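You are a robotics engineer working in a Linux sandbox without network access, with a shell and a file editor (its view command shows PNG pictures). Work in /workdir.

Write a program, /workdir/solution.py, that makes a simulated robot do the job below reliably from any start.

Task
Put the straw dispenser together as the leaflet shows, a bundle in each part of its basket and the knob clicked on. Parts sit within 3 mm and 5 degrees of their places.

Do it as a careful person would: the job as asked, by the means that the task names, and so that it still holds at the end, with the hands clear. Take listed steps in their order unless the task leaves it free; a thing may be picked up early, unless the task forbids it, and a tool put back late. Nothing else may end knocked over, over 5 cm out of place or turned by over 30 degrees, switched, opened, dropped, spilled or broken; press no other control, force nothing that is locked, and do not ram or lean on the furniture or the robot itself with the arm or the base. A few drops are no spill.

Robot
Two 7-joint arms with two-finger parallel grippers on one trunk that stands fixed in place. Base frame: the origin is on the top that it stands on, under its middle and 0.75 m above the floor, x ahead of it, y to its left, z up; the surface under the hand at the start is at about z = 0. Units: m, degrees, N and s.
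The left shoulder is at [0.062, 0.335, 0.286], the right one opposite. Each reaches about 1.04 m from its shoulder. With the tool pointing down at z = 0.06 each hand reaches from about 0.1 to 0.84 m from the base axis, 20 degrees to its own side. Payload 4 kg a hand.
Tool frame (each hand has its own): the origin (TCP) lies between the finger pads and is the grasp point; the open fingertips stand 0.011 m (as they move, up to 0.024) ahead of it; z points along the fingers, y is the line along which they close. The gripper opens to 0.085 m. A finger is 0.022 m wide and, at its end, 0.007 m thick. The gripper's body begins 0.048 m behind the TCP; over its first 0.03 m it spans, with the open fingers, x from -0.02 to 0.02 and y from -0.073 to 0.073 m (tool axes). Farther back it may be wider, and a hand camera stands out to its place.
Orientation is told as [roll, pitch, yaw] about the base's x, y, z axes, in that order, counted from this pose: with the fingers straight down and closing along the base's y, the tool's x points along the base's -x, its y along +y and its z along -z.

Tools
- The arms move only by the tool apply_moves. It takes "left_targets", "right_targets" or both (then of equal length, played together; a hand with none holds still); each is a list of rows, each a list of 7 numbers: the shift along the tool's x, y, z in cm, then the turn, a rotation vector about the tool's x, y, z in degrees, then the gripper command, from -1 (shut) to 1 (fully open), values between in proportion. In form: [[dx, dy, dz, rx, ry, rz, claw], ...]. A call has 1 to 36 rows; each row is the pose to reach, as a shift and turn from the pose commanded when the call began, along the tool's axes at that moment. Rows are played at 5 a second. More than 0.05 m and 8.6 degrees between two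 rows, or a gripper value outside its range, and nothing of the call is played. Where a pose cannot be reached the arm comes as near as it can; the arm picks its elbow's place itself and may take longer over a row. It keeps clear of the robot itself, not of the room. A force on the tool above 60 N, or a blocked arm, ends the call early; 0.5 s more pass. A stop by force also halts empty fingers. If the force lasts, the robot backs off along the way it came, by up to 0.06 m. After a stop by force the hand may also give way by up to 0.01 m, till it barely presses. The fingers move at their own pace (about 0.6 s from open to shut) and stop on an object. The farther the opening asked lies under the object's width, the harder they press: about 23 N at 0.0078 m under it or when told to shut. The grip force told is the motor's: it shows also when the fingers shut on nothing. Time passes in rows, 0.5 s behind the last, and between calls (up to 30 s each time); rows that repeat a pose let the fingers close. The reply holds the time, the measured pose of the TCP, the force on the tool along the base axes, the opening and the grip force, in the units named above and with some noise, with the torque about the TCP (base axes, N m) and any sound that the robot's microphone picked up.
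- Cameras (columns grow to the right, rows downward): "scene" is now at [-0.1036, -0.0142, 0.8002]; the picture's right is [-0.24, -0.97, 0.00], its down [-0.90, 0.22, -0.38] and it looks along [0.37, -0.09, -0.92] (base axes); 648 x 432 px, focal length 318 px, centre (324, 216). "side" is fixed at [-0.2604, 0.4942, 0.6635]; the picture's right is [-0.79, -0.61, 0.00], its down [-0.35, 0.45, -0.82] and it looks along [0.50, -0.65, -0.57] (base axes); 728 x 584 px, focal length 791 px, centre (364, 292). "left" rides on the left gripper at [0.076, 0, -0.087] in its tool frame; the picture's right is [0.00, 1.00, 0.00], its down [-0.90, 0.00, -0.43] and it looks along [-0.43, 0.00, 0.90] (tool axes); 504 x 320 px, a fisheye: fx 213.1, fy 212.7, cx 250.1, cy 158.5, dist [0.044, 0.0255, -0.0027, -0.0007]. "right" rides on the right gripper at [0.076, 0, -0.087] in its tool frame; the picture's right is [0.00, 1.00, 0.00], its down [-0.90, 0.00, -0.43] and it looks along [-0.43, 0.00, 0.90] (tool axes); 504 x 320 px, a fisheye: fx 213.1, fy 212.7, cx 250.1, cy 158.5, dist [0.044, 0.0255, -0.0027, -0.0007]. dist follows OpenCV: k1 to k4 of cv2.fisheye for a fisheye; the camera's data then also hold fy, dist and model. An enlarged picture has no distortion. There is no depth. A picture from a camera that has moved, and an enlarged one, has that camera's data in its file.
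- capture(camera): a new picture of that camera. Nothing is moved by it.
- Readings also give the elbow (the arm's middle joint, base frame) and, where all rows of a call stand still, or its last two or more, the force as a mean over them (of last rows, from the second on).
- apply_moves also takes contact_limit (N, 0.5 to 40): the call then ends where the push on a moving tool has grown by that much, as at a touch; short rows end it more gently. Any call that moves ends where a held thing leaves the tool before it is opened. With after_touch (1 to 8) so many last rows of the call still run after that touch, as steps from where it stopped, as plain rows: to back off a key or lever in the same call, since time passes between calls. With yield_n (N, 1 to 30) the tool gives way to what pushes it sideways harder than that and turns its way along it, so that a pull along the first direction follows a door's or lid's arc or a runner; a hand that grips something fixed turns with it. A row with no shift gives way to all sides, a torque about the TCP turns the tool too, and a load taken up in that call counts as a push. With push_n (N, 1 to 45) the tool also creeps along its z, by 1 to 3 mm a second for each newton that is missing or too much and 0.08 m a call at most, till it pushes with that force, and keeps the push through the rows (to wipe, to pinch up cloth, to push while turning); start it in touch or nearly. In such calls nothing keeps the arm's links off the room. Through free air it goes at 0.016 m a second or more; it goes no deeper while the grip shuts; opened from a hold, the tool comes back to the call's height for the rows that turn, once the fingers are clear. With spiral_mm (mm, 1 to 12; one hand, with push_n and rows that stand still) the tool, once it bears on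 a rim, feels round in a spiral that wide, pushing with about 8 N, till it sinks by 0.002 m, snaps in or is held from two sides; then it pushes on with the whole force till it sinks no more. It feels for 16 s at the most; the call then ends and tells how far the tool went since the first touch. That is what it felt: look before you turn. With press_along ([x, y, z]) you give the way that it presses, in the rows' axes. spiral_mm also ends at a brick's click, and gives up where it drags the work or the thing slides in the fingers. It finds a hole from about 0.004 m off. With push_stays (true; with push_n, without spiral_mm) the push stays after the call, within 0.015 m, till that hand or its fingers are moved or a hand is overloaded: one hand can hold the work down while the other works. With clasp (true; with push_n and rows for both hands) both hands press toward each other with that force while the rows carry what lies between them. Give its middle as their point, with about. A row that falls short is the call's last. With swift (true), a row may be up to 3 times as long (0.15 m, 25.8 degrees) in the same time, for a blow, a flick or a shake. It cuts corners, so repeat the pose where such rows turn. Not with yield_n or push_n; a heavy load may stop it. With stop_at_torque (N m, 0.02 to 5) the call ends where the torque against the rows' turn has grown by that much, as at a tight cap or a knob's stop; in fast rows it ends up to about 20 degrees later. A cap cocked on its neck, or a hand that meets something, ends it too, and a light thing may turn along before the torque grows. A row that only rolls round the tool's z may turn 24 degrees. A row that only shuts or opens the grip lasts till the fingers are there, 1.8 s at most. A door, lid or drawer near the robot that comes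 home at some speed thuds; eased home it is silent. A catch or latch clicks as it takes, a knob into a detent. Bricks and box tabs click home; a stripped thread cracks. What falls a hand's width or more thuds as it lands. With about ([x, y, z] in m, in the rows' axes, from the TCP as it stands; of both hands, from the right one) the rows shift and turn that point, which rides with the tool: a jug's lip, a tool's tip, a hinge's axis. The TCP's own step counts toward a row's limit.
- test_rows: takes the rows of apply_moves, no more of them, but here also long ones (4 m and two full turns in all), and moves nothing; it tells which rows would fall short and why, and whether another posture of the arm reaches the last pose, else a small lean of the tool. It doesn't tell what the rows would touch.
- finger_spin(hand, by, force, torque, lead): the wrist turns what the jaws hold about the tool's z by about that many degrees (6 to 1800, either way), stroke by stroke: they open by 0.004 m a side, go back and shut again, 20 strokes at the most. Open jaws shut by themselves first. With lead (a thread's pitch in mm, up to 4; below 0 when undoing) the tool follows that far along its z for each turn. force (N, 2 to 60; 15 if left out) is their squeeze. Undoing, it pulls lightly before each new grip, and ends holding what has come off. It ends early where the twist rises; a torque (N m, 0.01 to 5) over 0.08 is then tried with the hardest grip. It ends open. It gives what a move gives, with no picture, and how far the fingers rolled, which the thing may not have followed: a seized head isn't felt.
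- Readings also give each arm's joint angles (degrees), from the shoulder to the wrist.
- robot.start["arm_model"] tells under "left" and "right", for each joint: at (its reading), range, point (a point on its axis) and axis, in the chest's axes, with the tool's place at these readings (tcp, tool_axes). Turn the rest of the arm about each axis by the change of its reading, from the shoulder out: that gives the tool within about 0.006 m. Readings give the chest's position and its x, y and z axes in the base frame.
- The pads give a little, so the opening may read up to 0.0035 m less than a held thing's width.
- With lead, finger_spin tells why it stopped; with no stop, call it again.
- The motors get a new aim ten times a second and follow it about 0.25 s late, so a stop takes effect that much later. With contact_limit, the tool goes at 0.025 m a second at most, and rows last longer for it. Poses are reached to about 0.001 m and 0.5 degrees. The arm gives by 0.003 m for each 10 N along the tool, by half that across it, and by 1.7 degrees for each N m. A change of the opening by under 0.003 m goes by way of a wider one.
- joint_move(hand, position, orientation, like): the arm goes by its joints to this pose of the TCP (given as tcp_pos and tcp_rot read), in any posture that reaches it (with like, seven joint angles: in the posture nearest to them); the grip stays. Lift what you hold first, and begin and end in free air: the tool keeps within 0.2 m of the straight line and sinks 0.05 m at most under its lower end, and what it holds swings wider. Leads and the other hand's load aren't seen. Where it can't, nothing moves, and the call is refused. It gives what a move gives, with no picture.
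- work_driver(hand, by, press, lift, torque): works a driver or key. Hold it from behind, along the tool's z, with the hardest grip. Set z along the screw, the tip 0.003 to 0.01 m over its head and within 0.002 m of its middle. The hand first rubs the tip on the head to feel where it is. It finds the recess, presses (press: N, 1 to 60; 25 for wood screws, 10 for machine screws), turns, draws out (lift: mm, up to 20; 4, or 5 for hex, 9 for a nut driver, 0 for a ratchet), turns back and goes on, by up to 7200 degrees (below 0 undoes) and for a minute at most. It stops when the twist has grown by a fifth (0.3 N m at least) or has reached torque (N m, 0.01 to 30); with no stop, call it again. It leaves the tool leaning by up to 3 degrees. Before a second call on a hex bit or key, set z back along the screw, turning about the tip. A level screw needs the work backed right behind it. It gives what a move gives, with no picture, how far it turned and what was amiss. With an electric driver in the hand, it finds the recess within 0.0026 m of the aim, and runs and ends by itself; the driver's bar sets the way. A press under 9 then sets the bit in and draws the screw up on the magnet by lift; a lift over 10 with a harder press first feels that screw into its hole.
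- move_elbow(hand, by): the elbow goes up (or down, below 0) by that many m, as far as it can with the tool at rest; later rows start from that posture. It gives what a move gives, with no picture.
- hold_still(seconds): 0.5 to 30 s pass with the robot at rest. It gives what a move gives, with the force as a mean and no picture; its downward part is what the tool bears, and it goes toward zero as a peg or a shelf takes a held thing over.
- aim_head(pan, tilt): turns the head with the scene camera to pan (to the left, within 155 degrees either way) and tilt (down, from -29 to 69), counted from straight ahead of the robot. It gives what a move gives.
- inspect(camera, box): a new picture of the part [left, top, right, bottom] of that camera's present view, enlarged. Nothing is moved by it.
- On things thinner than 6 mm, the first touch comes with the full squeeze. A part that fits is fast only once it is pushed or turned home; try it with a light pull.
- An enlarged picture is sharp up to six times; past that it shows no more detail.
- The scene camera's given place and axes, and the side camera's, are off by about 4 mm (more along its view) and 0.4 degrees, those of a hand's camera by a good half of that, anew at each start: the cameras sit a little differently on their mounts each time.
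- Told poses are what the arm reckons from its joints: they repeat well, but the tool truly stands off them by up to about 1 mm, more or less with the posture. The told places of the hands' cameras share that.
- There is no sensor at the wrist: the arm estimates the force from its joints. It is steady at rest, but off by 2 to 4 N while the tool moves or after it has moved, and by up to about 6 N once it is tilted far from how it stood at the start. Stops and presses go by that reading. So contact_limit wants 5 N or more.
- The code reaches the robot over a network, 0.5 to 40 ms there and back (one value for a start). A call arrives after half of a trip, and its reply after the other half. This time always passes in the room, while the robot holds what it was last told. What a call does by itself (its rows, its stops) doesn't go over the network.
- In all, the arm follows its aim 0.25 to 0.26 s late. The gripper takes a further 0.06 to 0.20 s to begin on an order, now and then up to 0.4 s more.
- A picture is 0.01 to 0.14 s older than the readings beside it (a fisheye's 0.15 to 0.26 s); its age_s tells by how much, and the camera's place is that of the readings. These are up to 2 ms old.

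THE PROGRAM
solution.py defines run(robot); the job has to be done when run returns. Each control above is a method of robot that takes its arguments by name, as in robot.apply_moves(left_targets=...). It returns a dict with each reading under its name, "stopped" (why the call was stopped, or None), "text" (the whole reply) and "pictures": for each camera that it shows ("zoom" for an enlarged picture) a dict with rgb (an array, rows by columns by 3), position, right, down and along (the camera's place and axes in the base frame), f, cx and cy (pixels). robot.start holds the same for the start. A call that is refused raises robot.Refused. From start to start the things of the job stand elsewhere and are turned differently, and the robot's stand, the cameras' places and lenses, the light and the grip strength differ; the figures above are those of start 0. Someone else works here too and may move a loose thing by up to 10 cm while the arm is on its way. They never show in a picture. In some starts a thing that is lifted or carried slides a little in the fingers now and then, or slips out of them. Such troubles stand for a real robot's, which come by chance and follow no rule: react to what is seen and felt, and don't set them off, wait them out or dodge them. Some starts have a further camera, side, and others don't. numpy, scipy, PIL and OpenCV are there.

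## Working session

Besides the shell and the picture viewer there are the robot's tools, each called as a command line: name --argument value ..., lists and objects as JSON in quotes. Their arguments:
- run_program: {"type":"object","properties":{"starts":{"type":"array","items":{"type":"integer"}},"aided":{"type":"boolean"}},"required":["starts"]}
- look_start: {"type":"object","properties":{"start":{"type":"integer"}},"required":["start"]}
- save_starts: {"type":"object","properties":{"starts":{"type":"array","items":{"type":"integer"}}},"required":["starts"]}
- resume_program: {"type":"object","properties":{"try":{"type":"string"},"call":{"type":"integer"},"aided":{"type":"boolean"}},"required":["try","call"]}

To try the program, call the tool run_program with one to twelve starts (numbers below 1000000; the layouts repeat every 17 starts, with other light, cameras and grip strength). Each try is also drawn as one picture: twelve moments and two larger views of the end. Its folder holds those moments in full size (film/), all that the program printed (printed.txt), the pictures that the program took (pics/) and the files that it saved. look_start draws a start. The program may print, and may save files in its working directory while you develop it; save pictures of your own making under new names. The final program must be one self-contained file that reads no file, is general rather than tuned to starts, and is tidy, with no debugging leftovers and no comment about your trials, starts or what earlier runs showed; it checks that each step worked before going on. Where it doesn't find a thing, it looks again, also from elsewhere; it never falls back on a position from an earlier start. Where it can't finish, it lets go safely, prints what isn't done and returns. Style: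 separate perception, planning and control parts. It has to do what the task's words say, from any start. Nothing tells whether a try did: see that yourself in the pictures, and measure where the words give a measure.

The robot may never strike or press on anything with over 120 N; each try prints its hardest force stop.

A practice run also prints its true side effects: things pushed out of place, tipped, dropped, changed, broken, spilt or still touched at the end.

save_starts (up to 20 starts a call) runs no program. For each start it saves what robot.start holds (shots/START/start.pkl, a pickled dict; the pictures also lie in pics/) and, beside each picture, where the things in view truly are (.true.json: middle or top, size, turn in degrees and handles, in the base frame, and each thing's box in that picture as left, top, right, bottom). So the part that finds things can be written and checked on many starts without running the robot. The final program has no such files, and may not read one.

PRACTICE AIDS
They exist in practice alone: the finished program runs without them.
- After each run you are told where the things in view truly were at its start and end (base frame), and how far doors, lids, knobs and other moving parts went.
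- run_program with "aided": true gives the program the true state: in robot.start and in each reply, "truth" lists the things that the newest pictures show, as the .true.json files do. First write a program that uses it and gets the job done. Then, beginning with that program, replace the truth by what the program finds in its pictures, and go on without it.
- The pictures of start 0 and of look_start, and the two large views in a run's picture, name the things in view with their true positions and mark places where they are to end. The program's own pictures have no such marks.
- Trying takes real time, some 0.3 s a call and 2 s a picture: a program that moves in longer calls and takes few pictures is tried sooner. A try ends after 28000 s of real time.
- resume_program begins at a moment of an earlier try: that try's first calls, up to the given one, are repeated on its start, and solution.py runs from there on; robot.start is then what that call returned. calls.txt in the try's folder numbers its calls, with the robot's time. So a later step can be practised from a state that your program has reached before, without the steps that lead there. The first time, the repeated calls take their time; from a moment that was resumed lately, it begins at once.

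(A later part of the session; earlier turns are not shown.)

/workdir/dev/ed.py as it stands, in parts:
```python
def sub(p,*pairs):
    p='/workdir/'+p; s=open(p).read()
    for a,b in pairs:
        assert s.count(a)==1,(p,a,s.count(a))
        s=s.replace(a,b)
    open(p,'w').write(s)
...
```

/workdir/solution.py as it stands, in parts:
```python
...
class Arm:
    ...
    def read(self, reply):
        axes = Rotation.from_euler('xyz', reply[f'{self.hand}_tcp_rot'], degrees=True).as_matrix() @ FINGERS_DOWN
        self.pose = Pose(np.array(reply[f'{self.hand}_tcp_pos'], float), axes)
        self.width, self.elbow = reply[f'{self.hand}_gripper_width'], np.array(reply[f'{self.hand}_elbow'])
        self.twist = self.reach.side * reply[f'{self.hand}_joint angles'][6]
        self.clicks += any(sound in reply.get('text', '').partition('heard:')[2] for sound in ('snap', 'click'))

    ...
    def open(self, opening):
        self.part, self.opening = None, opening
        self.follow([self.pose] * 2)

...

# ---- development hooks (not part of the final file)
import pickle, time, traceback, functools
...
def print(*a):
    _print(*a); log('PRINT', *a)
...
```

```bash
cd /workdir && cat src/40_plan.py
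```

```text
# =====================================================================================================
# PLANNING
# =====================================================================================================

FINGERS_DOWN = np.diag([-1.0, 1.0, -1.0])
CRUISE = 0.19       # an empty hand travels at least this high, above all the parts
APPROACH = 0.06     # the straight way into a grasp and out of it
HOVER = 0.02        # a part is aimed from this far above where it first meets the dispenser
BASKET_RIM, STRAW_TOP, LID_SEAT, JAR_TOP, ROD_TOP = 0.048, 0.117, 0.12, 0.126, 0.164      # in the dispenser, above the foot's underside
BUNDLE_RING = 0.013
PAD_HALF = 0.011
STEEPEST_HAND = 66   # the greatest tilt of a hand near the counter


@dataclass(eq=False)
class Part:
    name: str
    shape: Shape
    convincing: float   # the likeness that it has in close views, and other things have not
    tilts: tuple        # at which it may lie about, besides upright
    width: float        # between the pads
    opening: float      # of the fingers round it
    tips: float         # height of the fingertips on it in a grip along its axis
    waist: tuple        # the heights between which it has that width
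    crosswise: tuple    # heights at which it may be gripped aslant
    steepest: float     # the greatest slant of a grip in which it may be put in
    leans: tuple        # tilts at which it may be put down
    mouth: float        # height of its base where it first meets the dispenser
    seat: float         # height of its base when it is in place
    place: Place = None
    seated: bool = False
    left_at: np.ndarray = None      # where it last left the fingers
    cornered: bool = False          # whether the hand last met something on its way to it
    attempts: int = 0
    tried: list = field(default_factory=list)       # the plans that were tried on it


def parts_in_order():
    """The steps of the leaflet that follow the foot."""
    jar = Part('jar', JAR, convincing=0.36, tilts=(10, 78, 90, 102), width=0.056, opening=0.074, tips=0.092,
               waist=(0, 0.118), crosswise=(0.08, 0.065, 0.095, 0.04), steepest=0, leans=(0, 90),
               mouth=0.022, seat=0.008)
    basket = Part('basket', BASKET, convincing=0.38, tilts=(11, 80, 95), width=0.006, opening=0.034, tips=0.124,
                  waist=(0.04, 0.15), crosswise=(0.12, 0.09, 0.065), steepest=0, leans=(0, 10, 95),
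                  mouth=JAR_TOP, seat=0.012)
    bundles = [Part(f'bundle {number}', BUNDLE, convincing=0.36, tilts=(70, 90), width=0.0163, opening=0.028,
                    tips=0.091, waist=(0.003, 0.099), crosswise=(0.093, 0.08, 0.05), steepest=90, leans=(0, 90),
                    mouth=ROD_TOP, seat=0.015) for number in (1, 2, 3)]
    lid = Part('lid', LID, convincing=0.45, tilts=(12, 45, 90, 135, 168, 180), width=0.056, opening=0.074, tips=0.0075,
               waist=(0.006, 0.014), crosswise=(0.01,), steepest=0, leans=(0, 20, 60, 72, 170),
               mouth=ROD_TOP, seat=LID_SEAT)
    knob = Part('knob', KNOB, convincing=0.44, tilts=(90, 120, 180), width=0.024, opening=0.042, tips=0.004,
                waist=(0.004, 0.016), crosswise=(0.011,), steepest=90, leans=(0, 15, 90, 170),
                mouth=ROD_TOP, seat=0.152)
    return [jar, basket, *bundles, lid, knob]


def shifted(pose, shift):
    return Pose(pose.point + shift, pose.axes)


def backed_off(pose, distance=APPROACH):
    return shifted(pose, -distance * pose.axes[:, 2])


def at_cruising_height(pose):
    return shifted(pose, max(CRUISE - pose.point[2], 0) * UP)


def in_tool(tool, place):
    return Place((place.base - tool.point) @ tool.axes, place.axis @ tool.axes)


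def in_room(tool, held):
    return Place(tool.point + tool.axes @ held.base, tool.axes @ held.axis)


def swing(a, b):
    """The least turn that takes one direction to another."""
    return turn(unit(np.cross(a, b)) * angle_between(a, b))


def cheapest_first(options, *further_costs):
    """Yields (total cost, option) in rising order, working the dear further costs out only where needed."""
    heap = [(cost, i, 0) for i, (cost, _) in enumerate(options) if np.isfinite(cost)]
    heapq.heapify(heap)
    while heap and np.isfinite(heap[0][0]):
        cost, i, done = heapq.heappop(heap)
        if done < len(further_costs):
            heapq.heappush(heap, (cost + further_costs[done](options[i][1]), i, done + 1))
        else:
            yield cost, options[i][1]


# ---- The hand and the arm -------------------------------------------------------------------------------

def tips_ahead(opening):
    """How far the fingertips stand ahead of the TCP: they swing forward as they close."""
    return 0.024 - 0.0572 + np.sqrt(0.0572 ** 2 - (opening / 2 - 0.0055) ** 2)


def box_skin(low, high, step):
    points = grid(*(np.linspace(a, b, 2 + int((b - a) / step)) for a, b in zip(low, high)))
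    return points[np.any(np.isclose(points, low) | np.isclose(points, high), axis=1)]


@lru_cache(maxsize=None)
def hand_skin(opening, with_pads=True):
    """Points on the hand, its camera and the wrist, in the tool frame."""
    gap, tip = opening / 2 / MM, tips_ahead(opening) / MM
    half = [box_skin((-20, 0, -95), (20, 30, -48), 8), box_skin((-20, 30, -95), (20, 65 + 0.19 * gap, -42), 9),
            box_skin((-13, gap + 8, -48), (13, gap + 30, tip - 40), 9)]
    if with_pads:
        half += [box_skin((-11, gap, tip - 38), (11, gap + 13.5, tip - 6), 6), box_skin((-11, gap, tip - 6), (11, gap + 7, tip), 5)]
    mounts = [box_skin((38, -18, -115), (97, 18, -80), 10), box_skin((30, -45, -165), (75, 45, -135), 13),
              box_skin((-58, -17, -122), (-33, 17, -83), 10)]
    wrist = [(38 if z > -135 else 46) * heading(azimuth) + z * UP
             for z in (-88, -105, -125, *range(-145, -380, -26)) for azimuth in range(0, 360, 20)]
    return np.concatenate([*half, np.concatenate(half) * [1, -1, 1], *mounts, wrist]) * MM


def laden_skin(part, held):
    return np.concatenate([hand_skin(part.width), part.shape.skin(held, 0.008)])


def swept(points, poses):
    return np.concatenate([pose.point + points @ pose.axes.T for pose in poses])


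class Reach:
    """An arm with its elbow up. Twist is the tool's roll from where the camera points away from the shoulder."""
    UPPER, FORE, HAND = 0.4208, 0.3143, 0.3094

    def __init__(self, hand):
        self.side = 1 if hand == 'left' else -1     # the right arm is the left one's mirror image
        self.shoulder = np.array([0.062, 0.335 * self.side, 0.286])

    def links(self, point, along):
        span = point - self.HAND * along - self.shoulder
        length, way = np.linalg.norm(span), unit(span)
        out = np.clip((self.UPPER ** 2 - self.FORE ** 2 + length ** 2) / (2 * length), -self.UPPER, self.UPPER)
        upper = out * way + np.sqrt(self.UPPER ** 2 - out ** 2) * unit(UP - way[2] * way)
        return upper, span - upper

    def pose(self, point, along, twist):
        y = unit(np.cross(along, self.links(point, along)[1]))
        return Pose(np.asarray(point, float), np.column_stack([np.cross(y, along), y, along]) @ turn(twist * UP))

    def twist(self, pose):
        roll = self.pose(pose.point, pose.axes[:, 2], 0).axes.T @ pose.axes
        return np.degrees(np.arctan2(roll[1, 0], roll[0, 0]))

    def joints(self, pose):
        """The joint angles for a pose with the fingers down."""
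        upper, fore = map(unit, self.links(pose.point, pose.axes[:, 2]))
        return [-self.side * np.degrees(np.arctan2(fore[1], fore[0])), np.degrees(np.arcsin(upper @ unit(fore * [1, 1, 0]))),
                0.0, angle_between(upper, fore), 0.0, angle_between(fore, pose.axes[:, 2]), self.side * self.twist(pose)]

    def strain(self, pose, most_twist=160, least_bend=24):
        """A cost that grows toward the arm's limits and is infinite beyond them. The wrist should bend the
        same way as the elbow or sideways: on the way to any other bend, the elbow swings far out."""
        upper, fore = self.links(pose.point, pose.axes[:, 2])
        length, bend = np.linalg.norm(upper + fore), angle_between(unit(fore), pose.axes[:, 2])
        inward = unit(fore * (upper @ fore) - upper * (fore @ fore)) @ pose.axes[:, 2]
        margin = min((length - 0.255) / 0.05, (0.722 - length) / 0.04, (bend - least_bend) / 20, (113 - bend) / 10,
                     (np.hypot(*(upper + fore)[:2]) - 0.09) / 0.08, (inward + 0.25) / 0.3)
        twist = abs(self.twist(pose))
        return np.inf if margin < 0 or twist > most_twist else 0.3 * max(1 - margin, (twist - 90) / 50, 0) ** 2

    def glide(self, start, start_twist, goal, via=None, step=0.035):
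        """Poses, a row apart, from one pose to another. The wrist turns the way that its limits allow."""
        via = (start.point + goal.point) / 2 if via is None else via
        twist = self.twist(goal)
        count = 1 + int(max(np.linalg.norm(goal.point - start.point) / step, abs(twist - start_twist) / 7.5))
        while count < 150:
            poses = [self.pose((1 - s) ** 2 * start.point + 2 * s * (1 - s) * via + s ** 2 * goal.point,
                               unit((1 - s) * start.axes[:, 2] + s * goal.axes[:, 2]), (1 - s) * start_twist + s * twist)
                     for s in np.linspace(0, 1, count + 1)]
            excess = max(max(np.linalg.norm(b.point - a.point) / 1.2 / step, turn_between(a, b) / 7.8)
                         for a, b in zip(poses, poses[1:]))
            if excess <= 1:
                return poses[1:]
            count = 1 + int(count * excess)
        return None


def turn_between(a, b):
    return np.degrees(np.arccos(np.clip((np.sum(a.axes * b.axes) - 1) / 2, -1, 1)))


def straight(start, goal, step):
    """Poses, a row apart, along a straight line, for moves that turn the tool little."""
    roll = Rotation.from_matrix(goal.axes @ start.axes.T).as_rotvec(degrees=True)
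    count = 1 + int(max(np.linalg.norm(goal.point - start.point) / step, np.linalg.norm(roll) / 5))
    return [Pose(start.point + s * (goal.point - start.point), turn(s * roll) @ start.axes)
            for s in np.arange(1, count + 1) / count]


# ---- What stands in the way -------------------------------------------------------------------------------

def box(middle, half, axes=np.eye(3)):
    """The distance from a box, as a function of points."""
    def distance(points):
        x, y, z = (np.abs(points @ axis - np.dot(middle, axis)) - reach for axis, reach in zip(axes.T, half))
        outside = np.sqrt(np.maximum(x, 0) ** 2 + np.maximum(y, 0) ** 2 + np.maximum(z, 0) ** 2)
        return outside + np.minimum(np.maximum(np.maximum(x, y), z), 0)
    return distance


MAST_FOOT = Shape([(0, 0, 0), (62, 0, 0), (62, 45, 0), (40, 45, 0), (40, 90, 0), (0, 90, 0)])
ROBOT_BODY = [partial(MAST_FOOT.distance, upright([0, 0, 0])), box([-0.0225, 0, 0.095], [0.0975, 0.026, 0.01]),
              box([-0.09, 0, 0.4], [0.02, 0.02, 0.32], turn([0, -16.7, 0])),
              *(box([0.05, y, 0.17], [0.055, 0.055, 0.17]) for y in (0.335, -0.335))]


class Room:
    """The counter with all that stands on it."""

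    def __init__(self, parts):
        self.parts = parts
        self.foot = None
        self.furnish(None, None)
        self.set_clutter(np.zeros(level_grid(CLUTTER_STEP).shape[:2]))

    def furnish(self, board, leaflet):
        self.floors, self.blocks, self.fixtures = [lambda points: points[..., 2]], [], list(ROBOT_BODY)
        if board is not None:
            origin, axes = board * [1, 1, 0], turn(board[2] * UP)
            self.floors.append(box(origin, [*BOARD_HALF, BOARD_TOP], axes))
            self.blocks.append(box(origin + axes @ BLOCK_TOP * [1, 1, 0], [*BLOCK_HALF, BLOCK_TOP[2]], axes))
        if leaflet is not None:
            origin, axes = leaflet * [1, 1, 0], turn(leaflet[2] * UP)
            rise, behind = axes @ LEAFLET_RISE, axes @ np.cross([0, 1, 0], unit(LEAFLET_RISE))
            self.fixtures.append(box(origin + rise / 2 + 0.1 * behind, [0.1, LEAFLET_HALF_WIDTH, np.linalg.norm(rise) / 2],
                                     np.column_stack([behind, axes[:, 1], unit(rise)])))
            self.fixtures.append(lambda points: origin[0] + rise[0] + 0.05 - points[..., 0])

    def set_clutter(self, heights):
        """Beyond the work area, clutter is taken to stand everywhere."""
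        filled = np.arange(0.5, 22) * CLUTTER_STEP < np.pad(heights, 1, constant_values=CLUTTER_TOP)[..., None]
        outside, inside = (np.maximum(ndimage.distance_transform_edt(cells) - 0.5, 0) for cells in (~filled, filled))
        self.clutter_gaps = CLUTTER_STEP * (outside - inside)

    def clutter(self, points):
        cells = (points - [WORK_AREA[0][0], WORK_AREA[1][0], 0]) / CLUTTER_STEP + [1, 1, -0.5]
        return ndimage.map_coordinates(self.clutter_gaps, np.moveaxis(cells, -1, 0), order=1, mode='nearest')

    def solids(self, without=None):
        """The foot and the parts whose places are known, as (shape, place)."""
        known = [(part.shape, part.place) for part in self.parts if part is not without and part.place is not None]
        return known if self.foot is None else [(FOOT, self.foot), *known]

    def taken(self, points, margin=3 * MM, with_block=True):
        """Which points lie in or just by a known thing."""
        return np.any([distance(points) < margin for distance in self.fixtures + with_block * self.blocks] +
                      [encloses(shape, place, points, margin) for shape, place in self.solids()], axis=0)

    def on_dispenser(self, part):
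        return apart(part.shape.middle(part.place), self.foot.base) < 0.045

    def lost_by_dispenser(self, part):
        return part.left_at is not None and apart(part.left_at, self.foot.base) < 0.1

    def ground(self, point):
        """The height of the ground under a point: the counter's or the board's."""
        return BOARD_TOP * any(floor(point * [1, 1, 0]) < 0 for floor in self.floors[1:])

    def things(self, without):
        """For each thing of known shape above the ground, the distance from it as a function of points."""
        return self.blocks + self.fixtures + [partial(shape.distance, place) for shape, place in self.solids(without)]

    def crowd(self, points, without):
        """The share of the points that lie in something."""
        return np.any([distance(points) < 0 for distance in (*self.floors, *self.things(without), self.clutter)], axis=0).mean()

    def cost(self, points, without=None, comfort=0.02):
        """Grows as the points near things and is infinite where they touch one. Clutter, whose shape is
        only roughly known, never forbids; the ground, which is known best, may be neared the most."""
        gaps = [4 * floor(points).min() for floor in self.floors] + [thing(points).min() for thing in self.things(without)]
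        if min(gaps) < 0.5 * MM:
            return np.inf
        gaps = np.array([*gaps, self.clutter(points).min()])
        return float(np.sum(np.maximum(1 - gaps / comfort, 0) ** 2))
< truncated lines 286-291 >
....03), np.arange(-0.3, 0.34, 0.03), [0.0]):
            levels = {self.ground(point) for point in spot + ring}
            if len(levels) == 1:
                spot = spot + levels.pop() * UP
                around = np.concatenate([spot + ring + level * UP for level in (0.01, 0.04, 0.09)])
                spots.append((self.cost(around, without, comfort=0.03) + 0.5 * apart(spot, self.foot.base), spot))
        return sorted((entry for entry in spots if np.isfinite(entry[0])), key=lambda entry: entry[0])


# ---- Grasps, deliveries, viewpoints and routes ----------------------------------------------------------------

# A direct plan delivers into the dispenser, any other onto the counter, for a better grip from there.
Plan = namedtuple('Plan', 'hand place grip grasp direct delivery')
Stroke = namedtuple('Stroke', 'point axes shift')   # a pose, and the way that the tool goes on from there


class Planner:
    def __init__(self, room):
        self.room = room
        self.reach = {hand: Reach(hand) for hand in HANDS}

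    def plans(self, part, seats, hand_out):
        """Ways to take a part up and deliver it, the best first. Those like one that was tried count as worse."""
        grips = list(self.grips(part))
        spots = lru_cache(maxsize=None)(lambda: self.rests(part, seats))
        options = []
        for place in [part.place, flipped(BUNDLE, part.place)] if part.shape is BUNDLE else [part.place]:
            across = np.cross(UP, place.axis)
            y = unit(across) if np.linalg.norm(across) > 0.02 else np.array([0.0, 1.0, 0.0])
            frames = np.column_stack([np.cross(y, place.axis), y, place.axis]) @ turn(np.arange(0, 360, 15)[:, None] * UP)
            for (i, (cost, slant, grip)), axes in product(enumerate(grips), frames):
                grasp = Pose(place.base + axes @ grip.point, axes @ grip.axes)
                tilt = angle_between(grasp.axes[:, 2], -UP)
                if tilt < STEEPEST_HAND:
                    cost += 0.15 * (tilt / 45) ** 2 + (abs(grasp.axes[2, 1]) if slant else 0)
                    for hand, direct in product(HANDS, (True, False) if slant <= part.steepest else (False,)):
                        tried = sum(other.hand == hand and turn_between(other.grasp, grasp) < 25 for other in part.tried)
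                        options.append((cost + 0.1 * (hand != hand_out) + 0.7 * (not direct) + 0.4 * tried,
                                        Plan(hand, place, i, grasp, direct, None)))

        @lru_cache(maxsize=None)
        def delivery(hand, i, direct):
            held = in_tool(grips[i][2], upright([0, 0, 0]))
            haste = 1 + sum(not plan.direct for plan in part.tried)
            ways = (self.insertions(hand, part, held, seats) if direct else
                    self.set_downs(hand, part, held, spots(), haste=haste))
            return next(ways, (np.inf, None))

        for _, plan in cheapest_first(options, lambda plan: self.strain(plan.hand, plan.grasp),
                                      lambda plan: self.grasp_cost(part, plan.grasp),
                                      lambda plan: delivery(plan.hand, plan.grip, plan.direct)[0]):
            yield plan._replace(delivery=delivery(plan.hand, plan.grip, plan.direct)[1])

    def strain(self, hand, pose):
        return self.reach[hand].strain(pose) + self.reach[hand].strain(backed_off(pose))

    @staticmethod
    def grips(part):
        """Tool poses on a part that stands at the origin, as (cost, slant from its axis, pose)."""
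        ahead = tips_ahead(part.width)
        yield 0.0, 0, Pose((part.tips + ahead) * UP, FINGERS_DOWN)
        waist = np.linspace(*part.waist, 50)[:, None] * UP
        for slant, side, (rank, height) in product(range(15, 180, 15), (1, -1), enumerate(part.crosswise)):
            axes = turn([0, side * slant, 0]) @ FINGERS_DOWN
            for depth in np.array([-4, -1, 2, 5, 9, 14]) * MM:
                grip = Pose(height * UP + (depth - ahead) * axes[:, 2], axes)
                x, _, z = ((waist - grip.point) @ axes).T
                bite = np.minimum(PAD_HALF - np.abs(x), ahead - z).max()    # how far inside the pads' border it touches them
                gap = part.shape.distance(upright([0, 0, 0]), swept(hand_skin(part.width, False), [grip])).min()
                if bite > 3 * MM and gap > 4 * MM:
                    yield 0.15 * (min(slant, 60) / 45) ** 2 + 0.05 * rank + 0.18 * PAD_HALF / bite - 5 * depth, slant, grip

    def grasp_cost(self, part, grasp):
        way_in = [backed_off(grasp, share * APPROACH) for share in (0, 0.33, 0.67, 1)]
        points = [swept(hand_skin(part.opening), way_in), swept(hand_skin(part.width), [grasp])]
        if not self.room.on_dispenser(part):
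            points.append(part.shape.skin(part.place, 0.01) - APPROACH * grasp.axes[:, 2])
        return self.room.cost(np.concatenate(points), without=part)

    def strokes(self, hand, part):
        """Ways to draw a part out of a corner with shut fingers pressed on its top, the best first.
        A part that rolls goes half as far as the fingers, and must stay under them."""
        skin, near = part.shape.skin(part.place, 4 * MM), np.arange(-0.1, 0.1, 4 * MM)
        bottom, height = skin[:, 2].min(), skin[:, 2].max()
        top = skin[skin[:, 2] > height - 3 * MM].mean(axis=0) * [1, 1, 0] + (height + tips_ahead(0.0)) * UP
        around = grid(top[0] + near, top[1] + near, [max(bottom, 0) + 4 * MM])
        around = around[part.shape.distance(part.place, around) < 0.025]
        options = []
        for azimuth in range(0, 360, 15):
            way = heading(azimuth)
            crowd = sum(self.room.crowd(around + far * way, part) for far in (0.01, 0.025, 0.05))
            cost = 3 * crowd + 0.5 * abs(way @ part.place.axis)
            for spin, lead in product((0, 180), np.array([4, 0, -3, -6]) * MM):
                axes = turn((azimuth + spin) * UP) @ FINGERS_DOWN
                options.append((cost - 40 * lead, Stroke(top - lead * way, axes, 2 * (PAD_HALF - MM + lead) * way)))

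        def crowding(stroke):
            poses = [backed_off(stroke), stroke, shifted(stroke, stroke.shift)]
            return 0.1 * self.room.cost(swept(hand_skin(0.0), poses), part)

        return cheapest_first(options, partial(self.strain, hand), crowding)

    def insertions(self, hand, part, held, seats, now=None):
        """Tool poses that put a held part on one of the seats, as (cost, pose), the best first."""
        options = []
        for seat, spin in product(seats, range(0, 360, 15)):
            axes = turn(spin * UP) @ swing(FINGERS_DOWN @ held.axis, UP) @ FINGERS_DOWN
            radial = abs(axes[:, 1] @ unit((seat - self.room.foot.base) * [1, 1, 0]))     # a finger would be by the rod
            cost = np.inf if radial > (0.3 if axes[2, 2] < -0.6 else 0.55) else radial
            pose = self.release_pose(part, held, seat, axes)
            if part.shape is BUNDLE:    # it should be between the dividers when it is let go
                cost += 40 * max(in_room(pose, held).base[2] - self.room.foot.base[2] - BASKET_RIM + 3 * MM, 0)
            cost += self.reach[hand].strain(pose) + self.reach[hand].strain(self.hover_pose(part, held, pose))
            options.append((cost + self.wrist_turn(hand, now, pose), pose))
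        return cheapest_first(options, lambda pose: 0.3 * self.room.cost(swept(hand_skin(part.opening), [pose, backed_off(pose, 0.03)]), part))

    def release_pose(self, part, held, seat, axes):
        """Where the hand lets go: with the part on its seat or, for a bundle, with the fingers just over the jar."""
        pose = Pose(seat - axes @ held.base, axes)
        if part.shape is not BUNDLE:
            return pose
        x, y, z = (swept(hand_skin(part.width), [pose]) - self.room.foot.base).T
        return shifted(pose, (JAR_TOP + 2.5 * MM - z[np.hypot(x, y) < JAR.radius + 6 * MM].min()) * UP)

    def hover_pose(self, part, held, pose, above=HOVER):
        return shifted(pose, (self.room.foot.base[2] + part.mouth + above - in_room(pose, held).base[2]) * UP)

    def wrist_turn(self, hand, now, pose):
        return 0.0 if now is None else abs(self.reach[hand].twist(pose) - self.reach[hand].twist(now)) / 1500

    def rests(self, part, seats):
        """Open spots from which a hand that reaches the dispenser can take the part along its axis."""
        height = part.tips + tips_ahead(part.width)
        held = in_tool(Pose(height * UP, FINGERS_DOWN), upright([0, 0, 0]))
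        able = [self.reach[hand] for hand in HANDS if next(self.insertions(hand, part, held, seats), None)]
        spots = [(cost + min((reach.strain(reach.pose(spot + height * UP, -UP, 0)) for reach in able), default=0), spot)
                 for cost, spot in self.room.open_spots(part)]
        spread = []
        for cost, spot in sorted(spots, key=lambda entry: entry[0]):
            if np.isfinite(cost) and all(apart(spot, other) > 0.05 for _, other in spread):
                spread.append((cost, spot))
        return spread[:20]

    def righting_cost(self, part, place):
        """How hard it would be to take a lying part aslant, in order to stand it up."""
        if place.axis[2] > 0.5:
            return 0.0
        top = unit(place.axis * [1, 1, 0])
        along, y = -unit(0.7 * top + UP), np.cross(top, UP)
        pose = Pose(part.shape.middle(place) - 0.03 * along, np.column_stack([np.cross(y, along), y, along]))
        cost = min(self.strain(hand, pose) for hand in HANDS)
        return min(1.0, cost if cost > 1 else cost + self.room.cost(swept(hand_skin(part.opening), [pose]), part))

    def set_downs(self, hand, part, held, spots, now=None, haste=1):
        """Tool poses that put a held part down on one of the spots, the more upright the more haste there is."""
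        options = []
        slant = angle_between(held.axis, -UP)
        for lean in (lean for lean in part.leans if -20 < slant - lean < STEEPEST_HAND):
            top = turn(lean * unit(np.cross(held.axis, -UP))) @ held.axis
            axes = swing(FINGERS_DOWN @ top, UP) @ FINGERS_DOWN
            point = part.shape.resting(axes @ held.axis, 0) * UP - axes @ part.shape.middle(held)
            if point[2] + (hand_skin(part.width) @ axes[2]).min() > MM:
                spins = turn(np.arange(0, 360, 30)[:, None] * UP)
                options += [(cost + haste * (lean / 100 + (lean / 90) ** 2), Pose(spot + spin @ point, spin @ axes))
                            for (cost, spot), spin in product(spots, spins)]

        def crowding(pose):
            points = [swept(hand_skin(part.width), [pose]), swept(hand_skin(part.opening), [pose, backed_off(pose)])]
            return self.room.cost(np.concatenate(points), part)

        return cheapest_first(options, lambda pose: self.strain(hand, pose) + self.wrist_turn(hand, now, pose), crowding,
                              lambda pose: 3 * self.righting_cost(part, in_room(pose, held)))

    def viewpoint(self, hand, now, target, slopes, skin, carried=None):
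        """A pose from which the hand's camera sees the target, from above or from one of the slopes aside.
        With a load, the hand may lean in order to see past it."""
        options = []
        leans = (0,) if carried is None else (0, -22, 22)
        for slope, spin, lean, height in product(slopes, range(0, 360, 20), leans, np.arange(CRUISE, 0.37, 0.025)):
            axes = turn(spin * UP) @ turn([lean, 0, 0]) @ FINGERS_DOWN
            rise = height - CAMERA_ON_TOOL[2] - target[2]
            right, down, depth = CAMERA_AXES_ON_TOOL @ (-(slope + UP) @ axes)
            if rise > 0.14 and abs(right) < 0.65 * depth and -0.53 * depth < down < 0.05 * depth:
                pose = Pose(target + rise * (slope + UP) - axes @ CAMERA_ON_TOOL, axes)
                hidden = np.max(unit(skin[skin[:, 2] > 0] - CAMERA_ON_TOOL) @ unit(-(slope + UP) @ axes)) > np.cos(0.032 / rise)
                options.append((2 * height + 0.5 * apart(pose.point, now.point) + 2 * hidden + abs(lean) / 60, pose))

        def further_cost(pose):
            cost = self.reach[hand].strain(pose) + 2 * self.wrist_turn(hand, now, pose)
            return cost + self.room.cost(swept(skin, [pose]), carried, comfort=0.03) if np.isfinite(cost) else cost

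        return cheapest_first(options, further_cost)

    def route(self, hand, start, twist, goal, skin, carried=None):
        """Rows from one pose to another. A small load, which would bounce far, is kept low for most of the way."""
        reach, back = self.reach[hand], start.point - goal.point
        if carried is not None and carried.shape.height < 0.05 and back[2] < -0.05:
            for short in np.arange(0.1, np.hypot(*back[:2]) - 0.03, 0.02):
                gate = shifted(goal, short * unit(back * [1, 1, 0]) + back[2] * UP)
                if reach.strain(gate) + self.room.cost(swept(skin, [gate]), carried, comfort=0.03) < 0.4:
                    legs = (self.hop(hand, start, twist, gate, skin, carried),
                            self.hop(hand, gate, reach.twist(gate), goal, skin, carried))
                    if all(legs):
                        return legs[0] + legs[1]
        return self.hop(hand, start, twist, goal, skin, carried)

    def hop(self, hand, start, twist, goal, skin, carried):
        """Rows from one pose to another: up, across at the lowest free height, and down. A load goes
        across at the height of the higher end, if the arm reaches that far."""
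        reach, (low, high) = self.reach[hand], sorted((start.point[2], goal.point[2]))
        floor, climb_cost = (max(low, CRUISE), 2) if carried is None else (high, 6)
        sides = [None, *(np.array([x, (start.point[1] + goal.point[1]) / 2, 0]) for x in (0.2, 0.36, 0.5))]
        heights = [*np.arange(floor, 0.46, 0.025), *np.arange(floor - 0.025, max(low, CRUISE), -0.025)]
        options = [(max(climb_cost * (height - floor), 15 * (floor - height)) + 0.1 * (side is not None), (height, side))
                   for height, side in product(heights, sides)]
        routes = {}

        def further_cost(option):
            height, side = option
            ends = [shifted(pose, max(height - pose.point[2], 0) * UP) for pose in (start, goal)]
            via = None if side is None else side + max(end.point[2] for end in ends) * UP
            across = reach.glide(ends[0], twist + (reach.twist(ends[0]) - twist + 180) % 360 - 180, ends[1], via)
            raised = [ends[0]] if height > start.point[2] else []
            if across is None or any(np.isinf(reach.strain(pose, 200, 12)) for pose in raised + across):
                return np.inf
            routes[id(option)] = straight(start, ends[0], 0.025) + across + straight(ends[1], goal, 0.025)
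            return self.room.cost(swept(skin, [ends[0], *across]), carried, comfort=0.03)

        return next((routes[id(option)] for _, option in cheapest_first(options, further_cost)), None)
```

```bash
cd /workdir && cat src/50_control.py; awk 'length>120' src/*.py | wc -l
```

```text
# =====================================================================================================
# CONTROL
# =====================================================================================================

PARKING = {'left': (0.27, 0.5, 0.4), 'right': (0.25, -0.58, 0.4)}


class Mishap(Exception):
    """A step did not go as planned."""


class Arm:
    def __init__(self, robot, hand):
        self.robot, self.hand, self.reach = robot, hand, Reach(hand)
        self.opening = 0.085    # as it was last asked for
        self.part = None        # what the fingers hold
        self.held = None        # and its place in the tool frame
        self.parked = False
        self.clicks = 0
        self.read(robot.start)

    def read(self, reply):
        axes = Rotation.from_euler('xyz', reply[f'{self.hand}_tcp_rot'], degrees=True).as_matrix() @ FINGERS_DOWN
        self.pose = Pose(np.array(reply[f'{self.hand}_tcp_pos'], float), axes)
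        self.width, self.elbow = reply[f'{self.hand}_gripper_width'], np.array(reply[f'{self.hand}_elbow'])
        self.twist = self.reach.side * reply[f'{self.hand}_joint angles'][6]
        self.clicks += any(sound in reply.get('text', '').partition('heard:')[2] for sound in ('snap', 'click'))

    def skin(self):
        """Points on the hand and on what it holds, in the tool frame."""
        return hand_skin(self.opening) if self.part is None else laden_skin(self.part, self.held)

    def rows(self, poses):
        """The poses as the robot takes them. The turns run on without a jump, also past half a turn."""
        (point, axes), roll, rows = self.pose, np.zeros(3), []
        for pose in poses:
            short = Rotation.from_matrix(axes.T @ pose.axes).as_rotvec(degrees=True)
            roll = min((short, short - 360 * unit(short)), key=lambda way: np.linalg.norm(way - roll))
            rows.append([*(100 * (pose.point - point) @ axes).tolist(), *roll.tolist(), 2 * self.opening / 0.085 - 1])
        return rows

    def call(self, method, **arguments):
        try:
            reply = method(**arguments)
        except self.robot.Refused as refusal:
            raise Mishap(f'the robot refused a move ({refusal})') from None
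        self.read(reply)
        if self.part is not None and self.width < self.part.width - 0.004:
            part, self.part = self.part, None
            part.place, part.left_at = None, self.pose.point
            raise Mishap(f'the {part.name} slipped out of the fingers')
        return reply

    def follow(self, poses, **guard):
        """Plays the poses. With a guard, returns whether it ended the move; other stops are mishaps."""
        self.parked = False
        for first in range(0, len(poses), 20):
            chunk = poses[first:first + 20]
            reply = self.call(self.robot.apply_moves, **{f'{self.hand}_targets': self.rows(chunk)}, **guard)
            if reply['stopped'] and guard:
                return True
            if reply['stopped'] or np.linalg.norm(self.pose.point - chunk[-1].point) > 0.006 or turn_between(self.pose, chunk[-1]) > 3:
                raise Mishap(f'the {self.hand} arm did not get where it should ({reply["stopped"] or "out of reach"})')
        return False

    def cruise(self, route):
        """Follows a route through free air. The elbow, which tends to sink on the way, is kept up."""
        ends = np.linspace(0, len(route), 2 + len(route) // 14).astype(int)
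        for first, last in zip(ends, ends[1:]):
            self.follow((route + 2 * route[-1:])[first:last + 2 * (last == len(route))])
            sunk = (self.reach.shoulder + self.reach.links(self.pose.point, self.pose.axes[:, 2])[0] - self.elbow)[2]
            if sunk > 0.04:
                self.call(self.robot.move_elbow, hand=self.hand, by=float(sunk))

    def move(self, goal, step=0.02):
        self.follow(straight(self.pose, goal, step) + [goal])

    def move_exactly(self, goal):
        for _ in range(3):
            self.move(goal, 0.008)
            if np.linalg.norm(self.pose.point - goal.point) < 0.35 * MM:
                break

    def feel(self, goal, force, step=2 * MM):
        """Moves slowly toward a pose and returns whether it touched something on the way."""
        return self.follow(straight(self.pose, goal, step), contact_limit=force)

    def open(self, opening):
        self.part, self.opening = None, opening
        self.follow([self.pose] * 2)

    def grip(self, part):
        self.opening = 0.0
        self.follow([self.pose] * 3)
        if abs(self.width - part.width) > 0.0035:
            raise Mishap(f'the fingers closed to {self.width / MM:.0f} mm, which is not its width')
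        self.part, self.held, part.left_at = part, in_tool(self.pose, part.place), None

    def can_follow(self, *legs):
        """Asks the robot, which also knows its own body, whether the arm can go along these lists of poses."""
        stride = max(7, sum(map(len, legs)) // (35 - len(legs)) + 1)
        rows = self.rows([pose for leg in legs for pose in leg[::-stride][::-1]])
        try:
            return 'would fall short' not in self.robot.test_rows(**{f'{self.hand}_targets': rows})['text']
        except self.robot.Refused:
            return True

    def parking_pose(self):
        return self.reach.pose(np.array(PARKING[self.hand]), -UP, float(np.clip(self.twist, -90, 90)))

    def park(self):
        """Takes the arm by its joints to its parking place and into its usual posture. Returns whether it got there."""
        if self.pose.point[2] < 0.33:
            with suppress(Mishap):
                self.move(Pose(self.pose.point * [1, 1, 0] + 0.335 * UP, swing(self.pose.axes[:, 2], -UP) @ self.pose.axes))
        if self.pose.point[2] < 0.31:
            return False
        pose = self.parking_pose()
        angles = Rotation.from_matrix(pose.axes @ FINGERS_DOWN).as_euler('xyz', degrees=True)
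        with suppress(self.robot.Refused):
            self.read(self.robot.joint_move(hand=self.hand, position=pose.point.tolist(), orientation=angles.tolist(),
                                            like=[float(angle) for angle in self.reach.joints(pose)]))
        self.parked = np.linalg.norm(self.pose.point - pose.point) < 0.02
        return self.parked


class Cameras:
    def __init__(self, robot):
        self.robot = robot
        self.lenses = robot.start['pictures']
        self.mounts = {camera: np.zeros(6) for camera in ('scene', *HANDS)}

    def enlarge(self, camera, low, high):
        size = self.lenses[camera]['rgb'].shape[1::-1]
        corners = np.clip([*np.floor(low), *np.ceil(high)], 0, size * 2)
        return self.robot.inspect(camera=camera, box=[int(c) for c in corners])['pictures']['zoom']

    def lower(self, view, by):
        """Notes that the camera of a view sat lower than was thought."""
        self.mounts[view.camera][:3] -= view.told_axes @ (by * UP)
        view.correct(self.mounts[view.camera])

    def overview(self):
        """The work area as the head sees it, pieced together from four enlargements."""
        whole = View('scene', self.robot.capture(camera='scene')['pictures']['scene'])
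        pixels = whole.pixels(np.concatenate([grid(*WORK_AREA, [0.0]), [[WORK_AREA[0][1], 0, 0.16]]]))
        middle, half = (pixels.min(axis=0) + pixels.max(axis=0)) / 2, np.ptp(pixels, axis=0) / 2
        tile = max(half[0] / 3, half[1] / 2) * np.array([3, 2]) + [6, 4]
        lows = [middle - [3, 2] - corner * (tile - [6, 4]) for corner in grid([0, 1], [0, 1])]
        return View('scene', stitch([self.enlarge('scene', low, low + tile) for low in lows]), self.mounts['scene'])

    def wide(self, hand):
        """What a hand's camera sees above the fingers."""
        lens = self.lenses[hand]
        low, high = np.array([[-0.65, -0.75], [0.65, 0.26]]) * lens['f'] + [lens['cx'], lens['cy']]
        return View(hand, self.enlarge(hand, low, high), self.mounts[hand])

    def close_up(self, arm, shape, place, margin=0.012):
        lens = self.lenses[arm.hand]
        local = ((shape.skin(place, 0.01) - arm.pose.point) @ arm.pose.axes - CAMERA_ON_TOOL) @ CAMERA_AXES_ON_TOOL.T
        matrix = np.array([[lens['f'], 0, lens['cx']], [0, lens['f'], lens['cy']], [0, 0, 1]], float)
        pixels = cv2.fisheye.projectPoints(local[None], np.zeros(3), np.zeros(3), matrix, np.array(lens['dist'], float))[0][0]
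        half = max(np.ptp(pixels, axis=0).max() / 2 + margin * lens['f'] / local[:, 2].mean(), 36)
        middle = (pixels.min(axis=0) + pixels.max(axis=0)) / 2
        return View(arm.hand, self.enlarge(arm.hand, middle - half, middle + half), self.mounts[arm.hand])
41
```

```bash
cd /workdir && cp -r src src_022 && sed -n 283,293p src/40_plan.py; awk 'length>120 {print FILENAME":"FNR": "$0}' src/*.py; cat dev/ed.py
cat > dev/unused.py <<'E'
import ast,re,collections
src=open('/workdir/solution.py').read().split('# ---- development hooks')[0]
t=ast.parse(src)
words=collections.Counter(re.findall(r'[A-Za-z_]\w*',re.sub(r'#.*','',src)))
for n in ast.walk(t):
    if isinstance(n,(ast.FunctionDef,ast.ClassDef)) and words[n.name]<2 and not n.name.startswith('__'): print('unused def',n.name)
    if isinstance(n,(ast.Import,ast.ImportFrom)):
        for a in n.names:
            if words[a.asname or a.name]<2: print('unused import',a.name)
    if isinstance(n,ast.Attribute) and isinstance(n.ctx,ast.Store):
        if not any(isinstance(m,ast.Attribute) and m.attr==n.attr and isinstance(m.ctx,ast.Load) for m in ast.walk(t)): print('attr never read',n.attr)
    if isinstance(n,ast.FunctionDef):
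        loads={m.id for m in ast.walk(n) if isinstance(m,ast.Name) and isinstance(m.ctx,ast.Load)}
        stores={m.id for m in ast.walk(n) if isinstance(m,ast.Name) and isinstance(m.ctx,ast.Store)}|{a.arg for a in n.args.args}
        for s in stores-loads-{'_','self'}: print('unused local',n.name,s)
for n in t.body:
    if isinstance(n,ast.Assign):
        for m in ast.walk(n.targets[0]):
            if isinstance(m,ast.Name) and words[m.id]<2: print('unused const',m.id)
E
python3 dev/unused.py
```

```text
            return np.inf
        gaps = np.array([*gaps, self.clutter(points).min()])
        return float(np.sum(np.maximum(1 - gaps / comfort, 0) ** 2))

    def open_spots(self, without):
        """Places on level ground with room round them, as (cost, point), the nearer the foot the cheaper."""
        ring = np.array([radius * heading(azimuth) for radius in (0.02, 0.045) for azimuth in range(0, 360, 30)])
        spots = []
        for spot in grid(np.arange(0.12, 0.42, 0.03), np.arange(-0.3, 0.34, 0.03), [0.0]):
            levels = {self.ground(point) for point in spot + ring}
            if len(levels) == 1:
src/10_view.py:118:         total += cv2.warpAffine(picture['rgb'].astype(np.float32), warp, size, flags=cv2.INTER_CUBIC) * weight[..., None]
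src/10_view.py:149:         return cv2.GaussianBlur(image * weight, (0, 0), width / step) / (cv2.GaussianBlur(weight, (0, 0), width / step) + 1e-3)
src/20_shape.py:16:         section = np.zeros(np.int32([self.height + 2 * self.RIM, self.radius + self.RIM] / np.float64(self.CELL)), np.uint8)
src/20_shape.py:18:         self.distances = self.CELL * (ndimage.distance_transform_edt(1 - section) - ndimage.distance_transform_edt(section))
src/20_shape.py:68:         for (radius, height), crease, before, after in zip(self.corners, self.creases, sides, np.roll(sides, -1, axis=0)):
src/20_shape.py:135:                            np.ones(len(shifts) + len(turns)), np.maximum(np.geomspace(blur, finest / 2, rounds), finest))
src/30_find.py:40:             _, green, blue = cv2.split(view.sample(cv2.GaussianBlur(np.log(view.rgb + np.float32(8)), (0, 0), 1), centres))
src/30_find.py:115:                 weight = trust(middle) * ndimage.map_coordinates(hint, (middle[:2] - corner)[:, None] / SEARCH_STEP, order=1)[0]
src/30_find.py:130:     fits = (fit(shape, [view], place, 0.7 * MM * axes_around(unit(place.base - view.origin)).T[:2], blur=1.2 * MM, rounds=6)
src/30_find.py:156:         return *fit(shape, agreeing, start, 0.6 * MM * np.eye(3), 2 * swings, blur=MM, finest=shape.detail, rounds=10), agreeing
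src/30_find.py:163:         starts += [Place(middle - 0.5 * shape.height * axis, axis) for axis in likely_turns(shape, tilts, views, middle)]
src/30_find.py:248:     return find_lines(views, lines, grid(np.arange(0.22, 0.58, 0.006), np.arange(-0.3, 0.3, 0.006), np.arange(-30, 31, 2.0)))
src/30_find.py:279:         free |= ndimage.map_coordinates(bare, np.moveaxis(behind, -1, 0), order=0) & view.shows(points, above_fingers=True)
src/30_find.py:305:         return view.support(np.float32(points @ spins + middles(x)[:, None]), np.float32(tangents @ spins), 'colour', blur)[0].mean(axis=1)
src/30_find.py:310:     offset, best = climb(lambda x, blur: score(start + x, blur), [0.5 * MM, 0.5 * MM, 6 * MM, 4], np.geomspace(0.5 * MM, 0.2 * MM, 8))
src/30_find.py:325:     results = [(fit(shape, [view], start, shifts, turns, blur=1.2 * MM, finest=shape.detail), trust) for start, turns, trust in trials]
src/40_plan.py:11: BASKET_RIM, STRAW_TOP, LID_SEAT, JAR_TOP, ROD_TOP = 0.048, 0.117, 0.12, 0.126, 0.164      # in the dispenser, above the foot's underside
src/40_plan.py:116:         half += [box_skin((-11, gap, tip - 38), (11, gap + 13.5, tip - 6), 6), box_skin((-11, gap, tip - 6), (11, gap + 7, tip), 5)]
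src/40_plan.py:158:         return [-self.side * np.degrees(np.arctan2(fore[1], fore[0])), np.degrees(np.arcsin(upper @ unit(fore * [1, 1, 0]))),
src/40_plan.py:159:                 0.0, angle_between(upper, fore), 0.0, angle_between(fore, pose.axes[:, 2]), self.side * self.twist(pose)]
src/40_plan.py:179:                                unit((1 - s) * start.axes[:, 2] + s * goal.axes[:, 2]), (1 - s) * start_twist + s * twist)
src/40_plan.py:236:             self.fixtures.append(box(origin + rise / 2 + 0.1 * behind, [0.1, LEAFLET_HALF_WIDTH, np.linalg.norm(rise) / 2],
src/40_plan.py:276:         return np.any([distance(points) < 0 for distance in (*self.floors, *self.things(without), self.clutter)], axis=0).mean()
src/40_plan.py:281:         gaps = [4 * floor(points).min() for floor in self.floors] + [thing(points).min() for thing in self.things(without)]
src/40_plan.py:320:             frames = np.column_stack([np.cross(y, place.axis), y, place.axis]) @ turn(np.arange(0, 360, 15)[:, None] * UP)
src/40_plan.py:327:                         tried = sum(other.hand == hand and turn_between(other.grasp, grasp) < 25 for other in part.tried)
src/40_plan.py:358:                 bite = np.minimum(PAD_HALF - np.abs(x), ahead - z).max()    # how far inside the pads' border it touches them
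src/40_plan.py:361:                     yield 0.15 * (min(slant, 60) / 45) ** 2 + 0.05 * rank + 0.18 * PAD_HALF / bite - 5 * depth, slant, grip
src/40_plan.py:405:         return cheapest_first(options, lambda pose: 0.3 * self.room.cost(swept(hand_skin(part.opening), [pose, backed_off(pose, 0.03)]), part))
src/40_plan.py:461:         return cheapest_first(options, lambda pose: self.strain(hand, pose) + self.wrist_turn(hand, now, pose), crowding,
src/40_plan.py:475:                 hidden = np.max(unit(skin[skin[:, 2] > 0] - CAMERA_ON_TOOL) @ unit(-(slope + UP) @ axes)) > np.cos(0.032 / rise)
src/40_plan.py:504:         options = [(max(climb_cost * (height - floor), 15 * (floor - height)) + 0.1 * (side is not None), (height, side))
src/50_control.py:64:             if reply['stopped'] or np.linalg.norm(self.pose.point - chunk[-1].point) > 0.006 or turn_between(self.pose, chunk[-1]) > 3:
src/50_control.py:117:                 self.move(Pose(self.pose.point * [1, 1, 0] + 0.335 * UP, swing(self.pose.axes[:, 2], -UP) @ self.pose.axes))
src/50_control.py:164:         pixels = cv2.fisheye.projectPoints(local[None], np.zeros(3), np.zeros(3), matrix, np.array(lens['dist'], float))[0][0]
src/60_job.py:12: AIMS = [np.zeros(3), *(0.8 * MM * heading(a) for a in (0, 180, 90, 270)), *(1.6 * MM * heading(a) for a in (45, 225, 135, 315))]
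src/60_job.py:197:                        for p, z in ((point, point[2]), (point, 0.25), (self.room.foot.base, 0.15), (self.room.foot.base, 0.3))]
src/60_job.py:225:         shape, height = (LID, LID_SEAT) if LID in seated else (JAR_RIM, JAR_TOP - JAR_RIM.height) if seated else (FOOT, 0.0)
src/60_job.py:282:             wedge = [[foot + STRAW_TOP * UP + radius * MM * heading(azimuth + aside) for radius in range(9, 21)] for aside in range(-35, 36, 5)]
src/60_job.py:331:             over = self.planner.hover_pose(part, held, plan.delivery) if plan.direct else shifted(plan.delivery, 0.035 * UP)
src/60_job.py:408:             pose = self.planner.release_pose(part, arm.held, seat + aim, swing(pose.axes @ arm.held.axis, UP) @ pose.axes)
def sub(p,*pairs):
    p='/workdir/'+p; s=open(p).read()
    for a,b in pairs:
        assert s.count(a)==1,(p,a,s.count(a))
        s=s.replace(a,b)
    open(p,'w').write(s)
def between(p,a,b,new):
    p='/workdir/'+p; s=open(p).read()
    i=s.index(a); j=s.index(b,i) if b else len(s)
    open(p,'w').write(s[:i]+new+s[j:])
```

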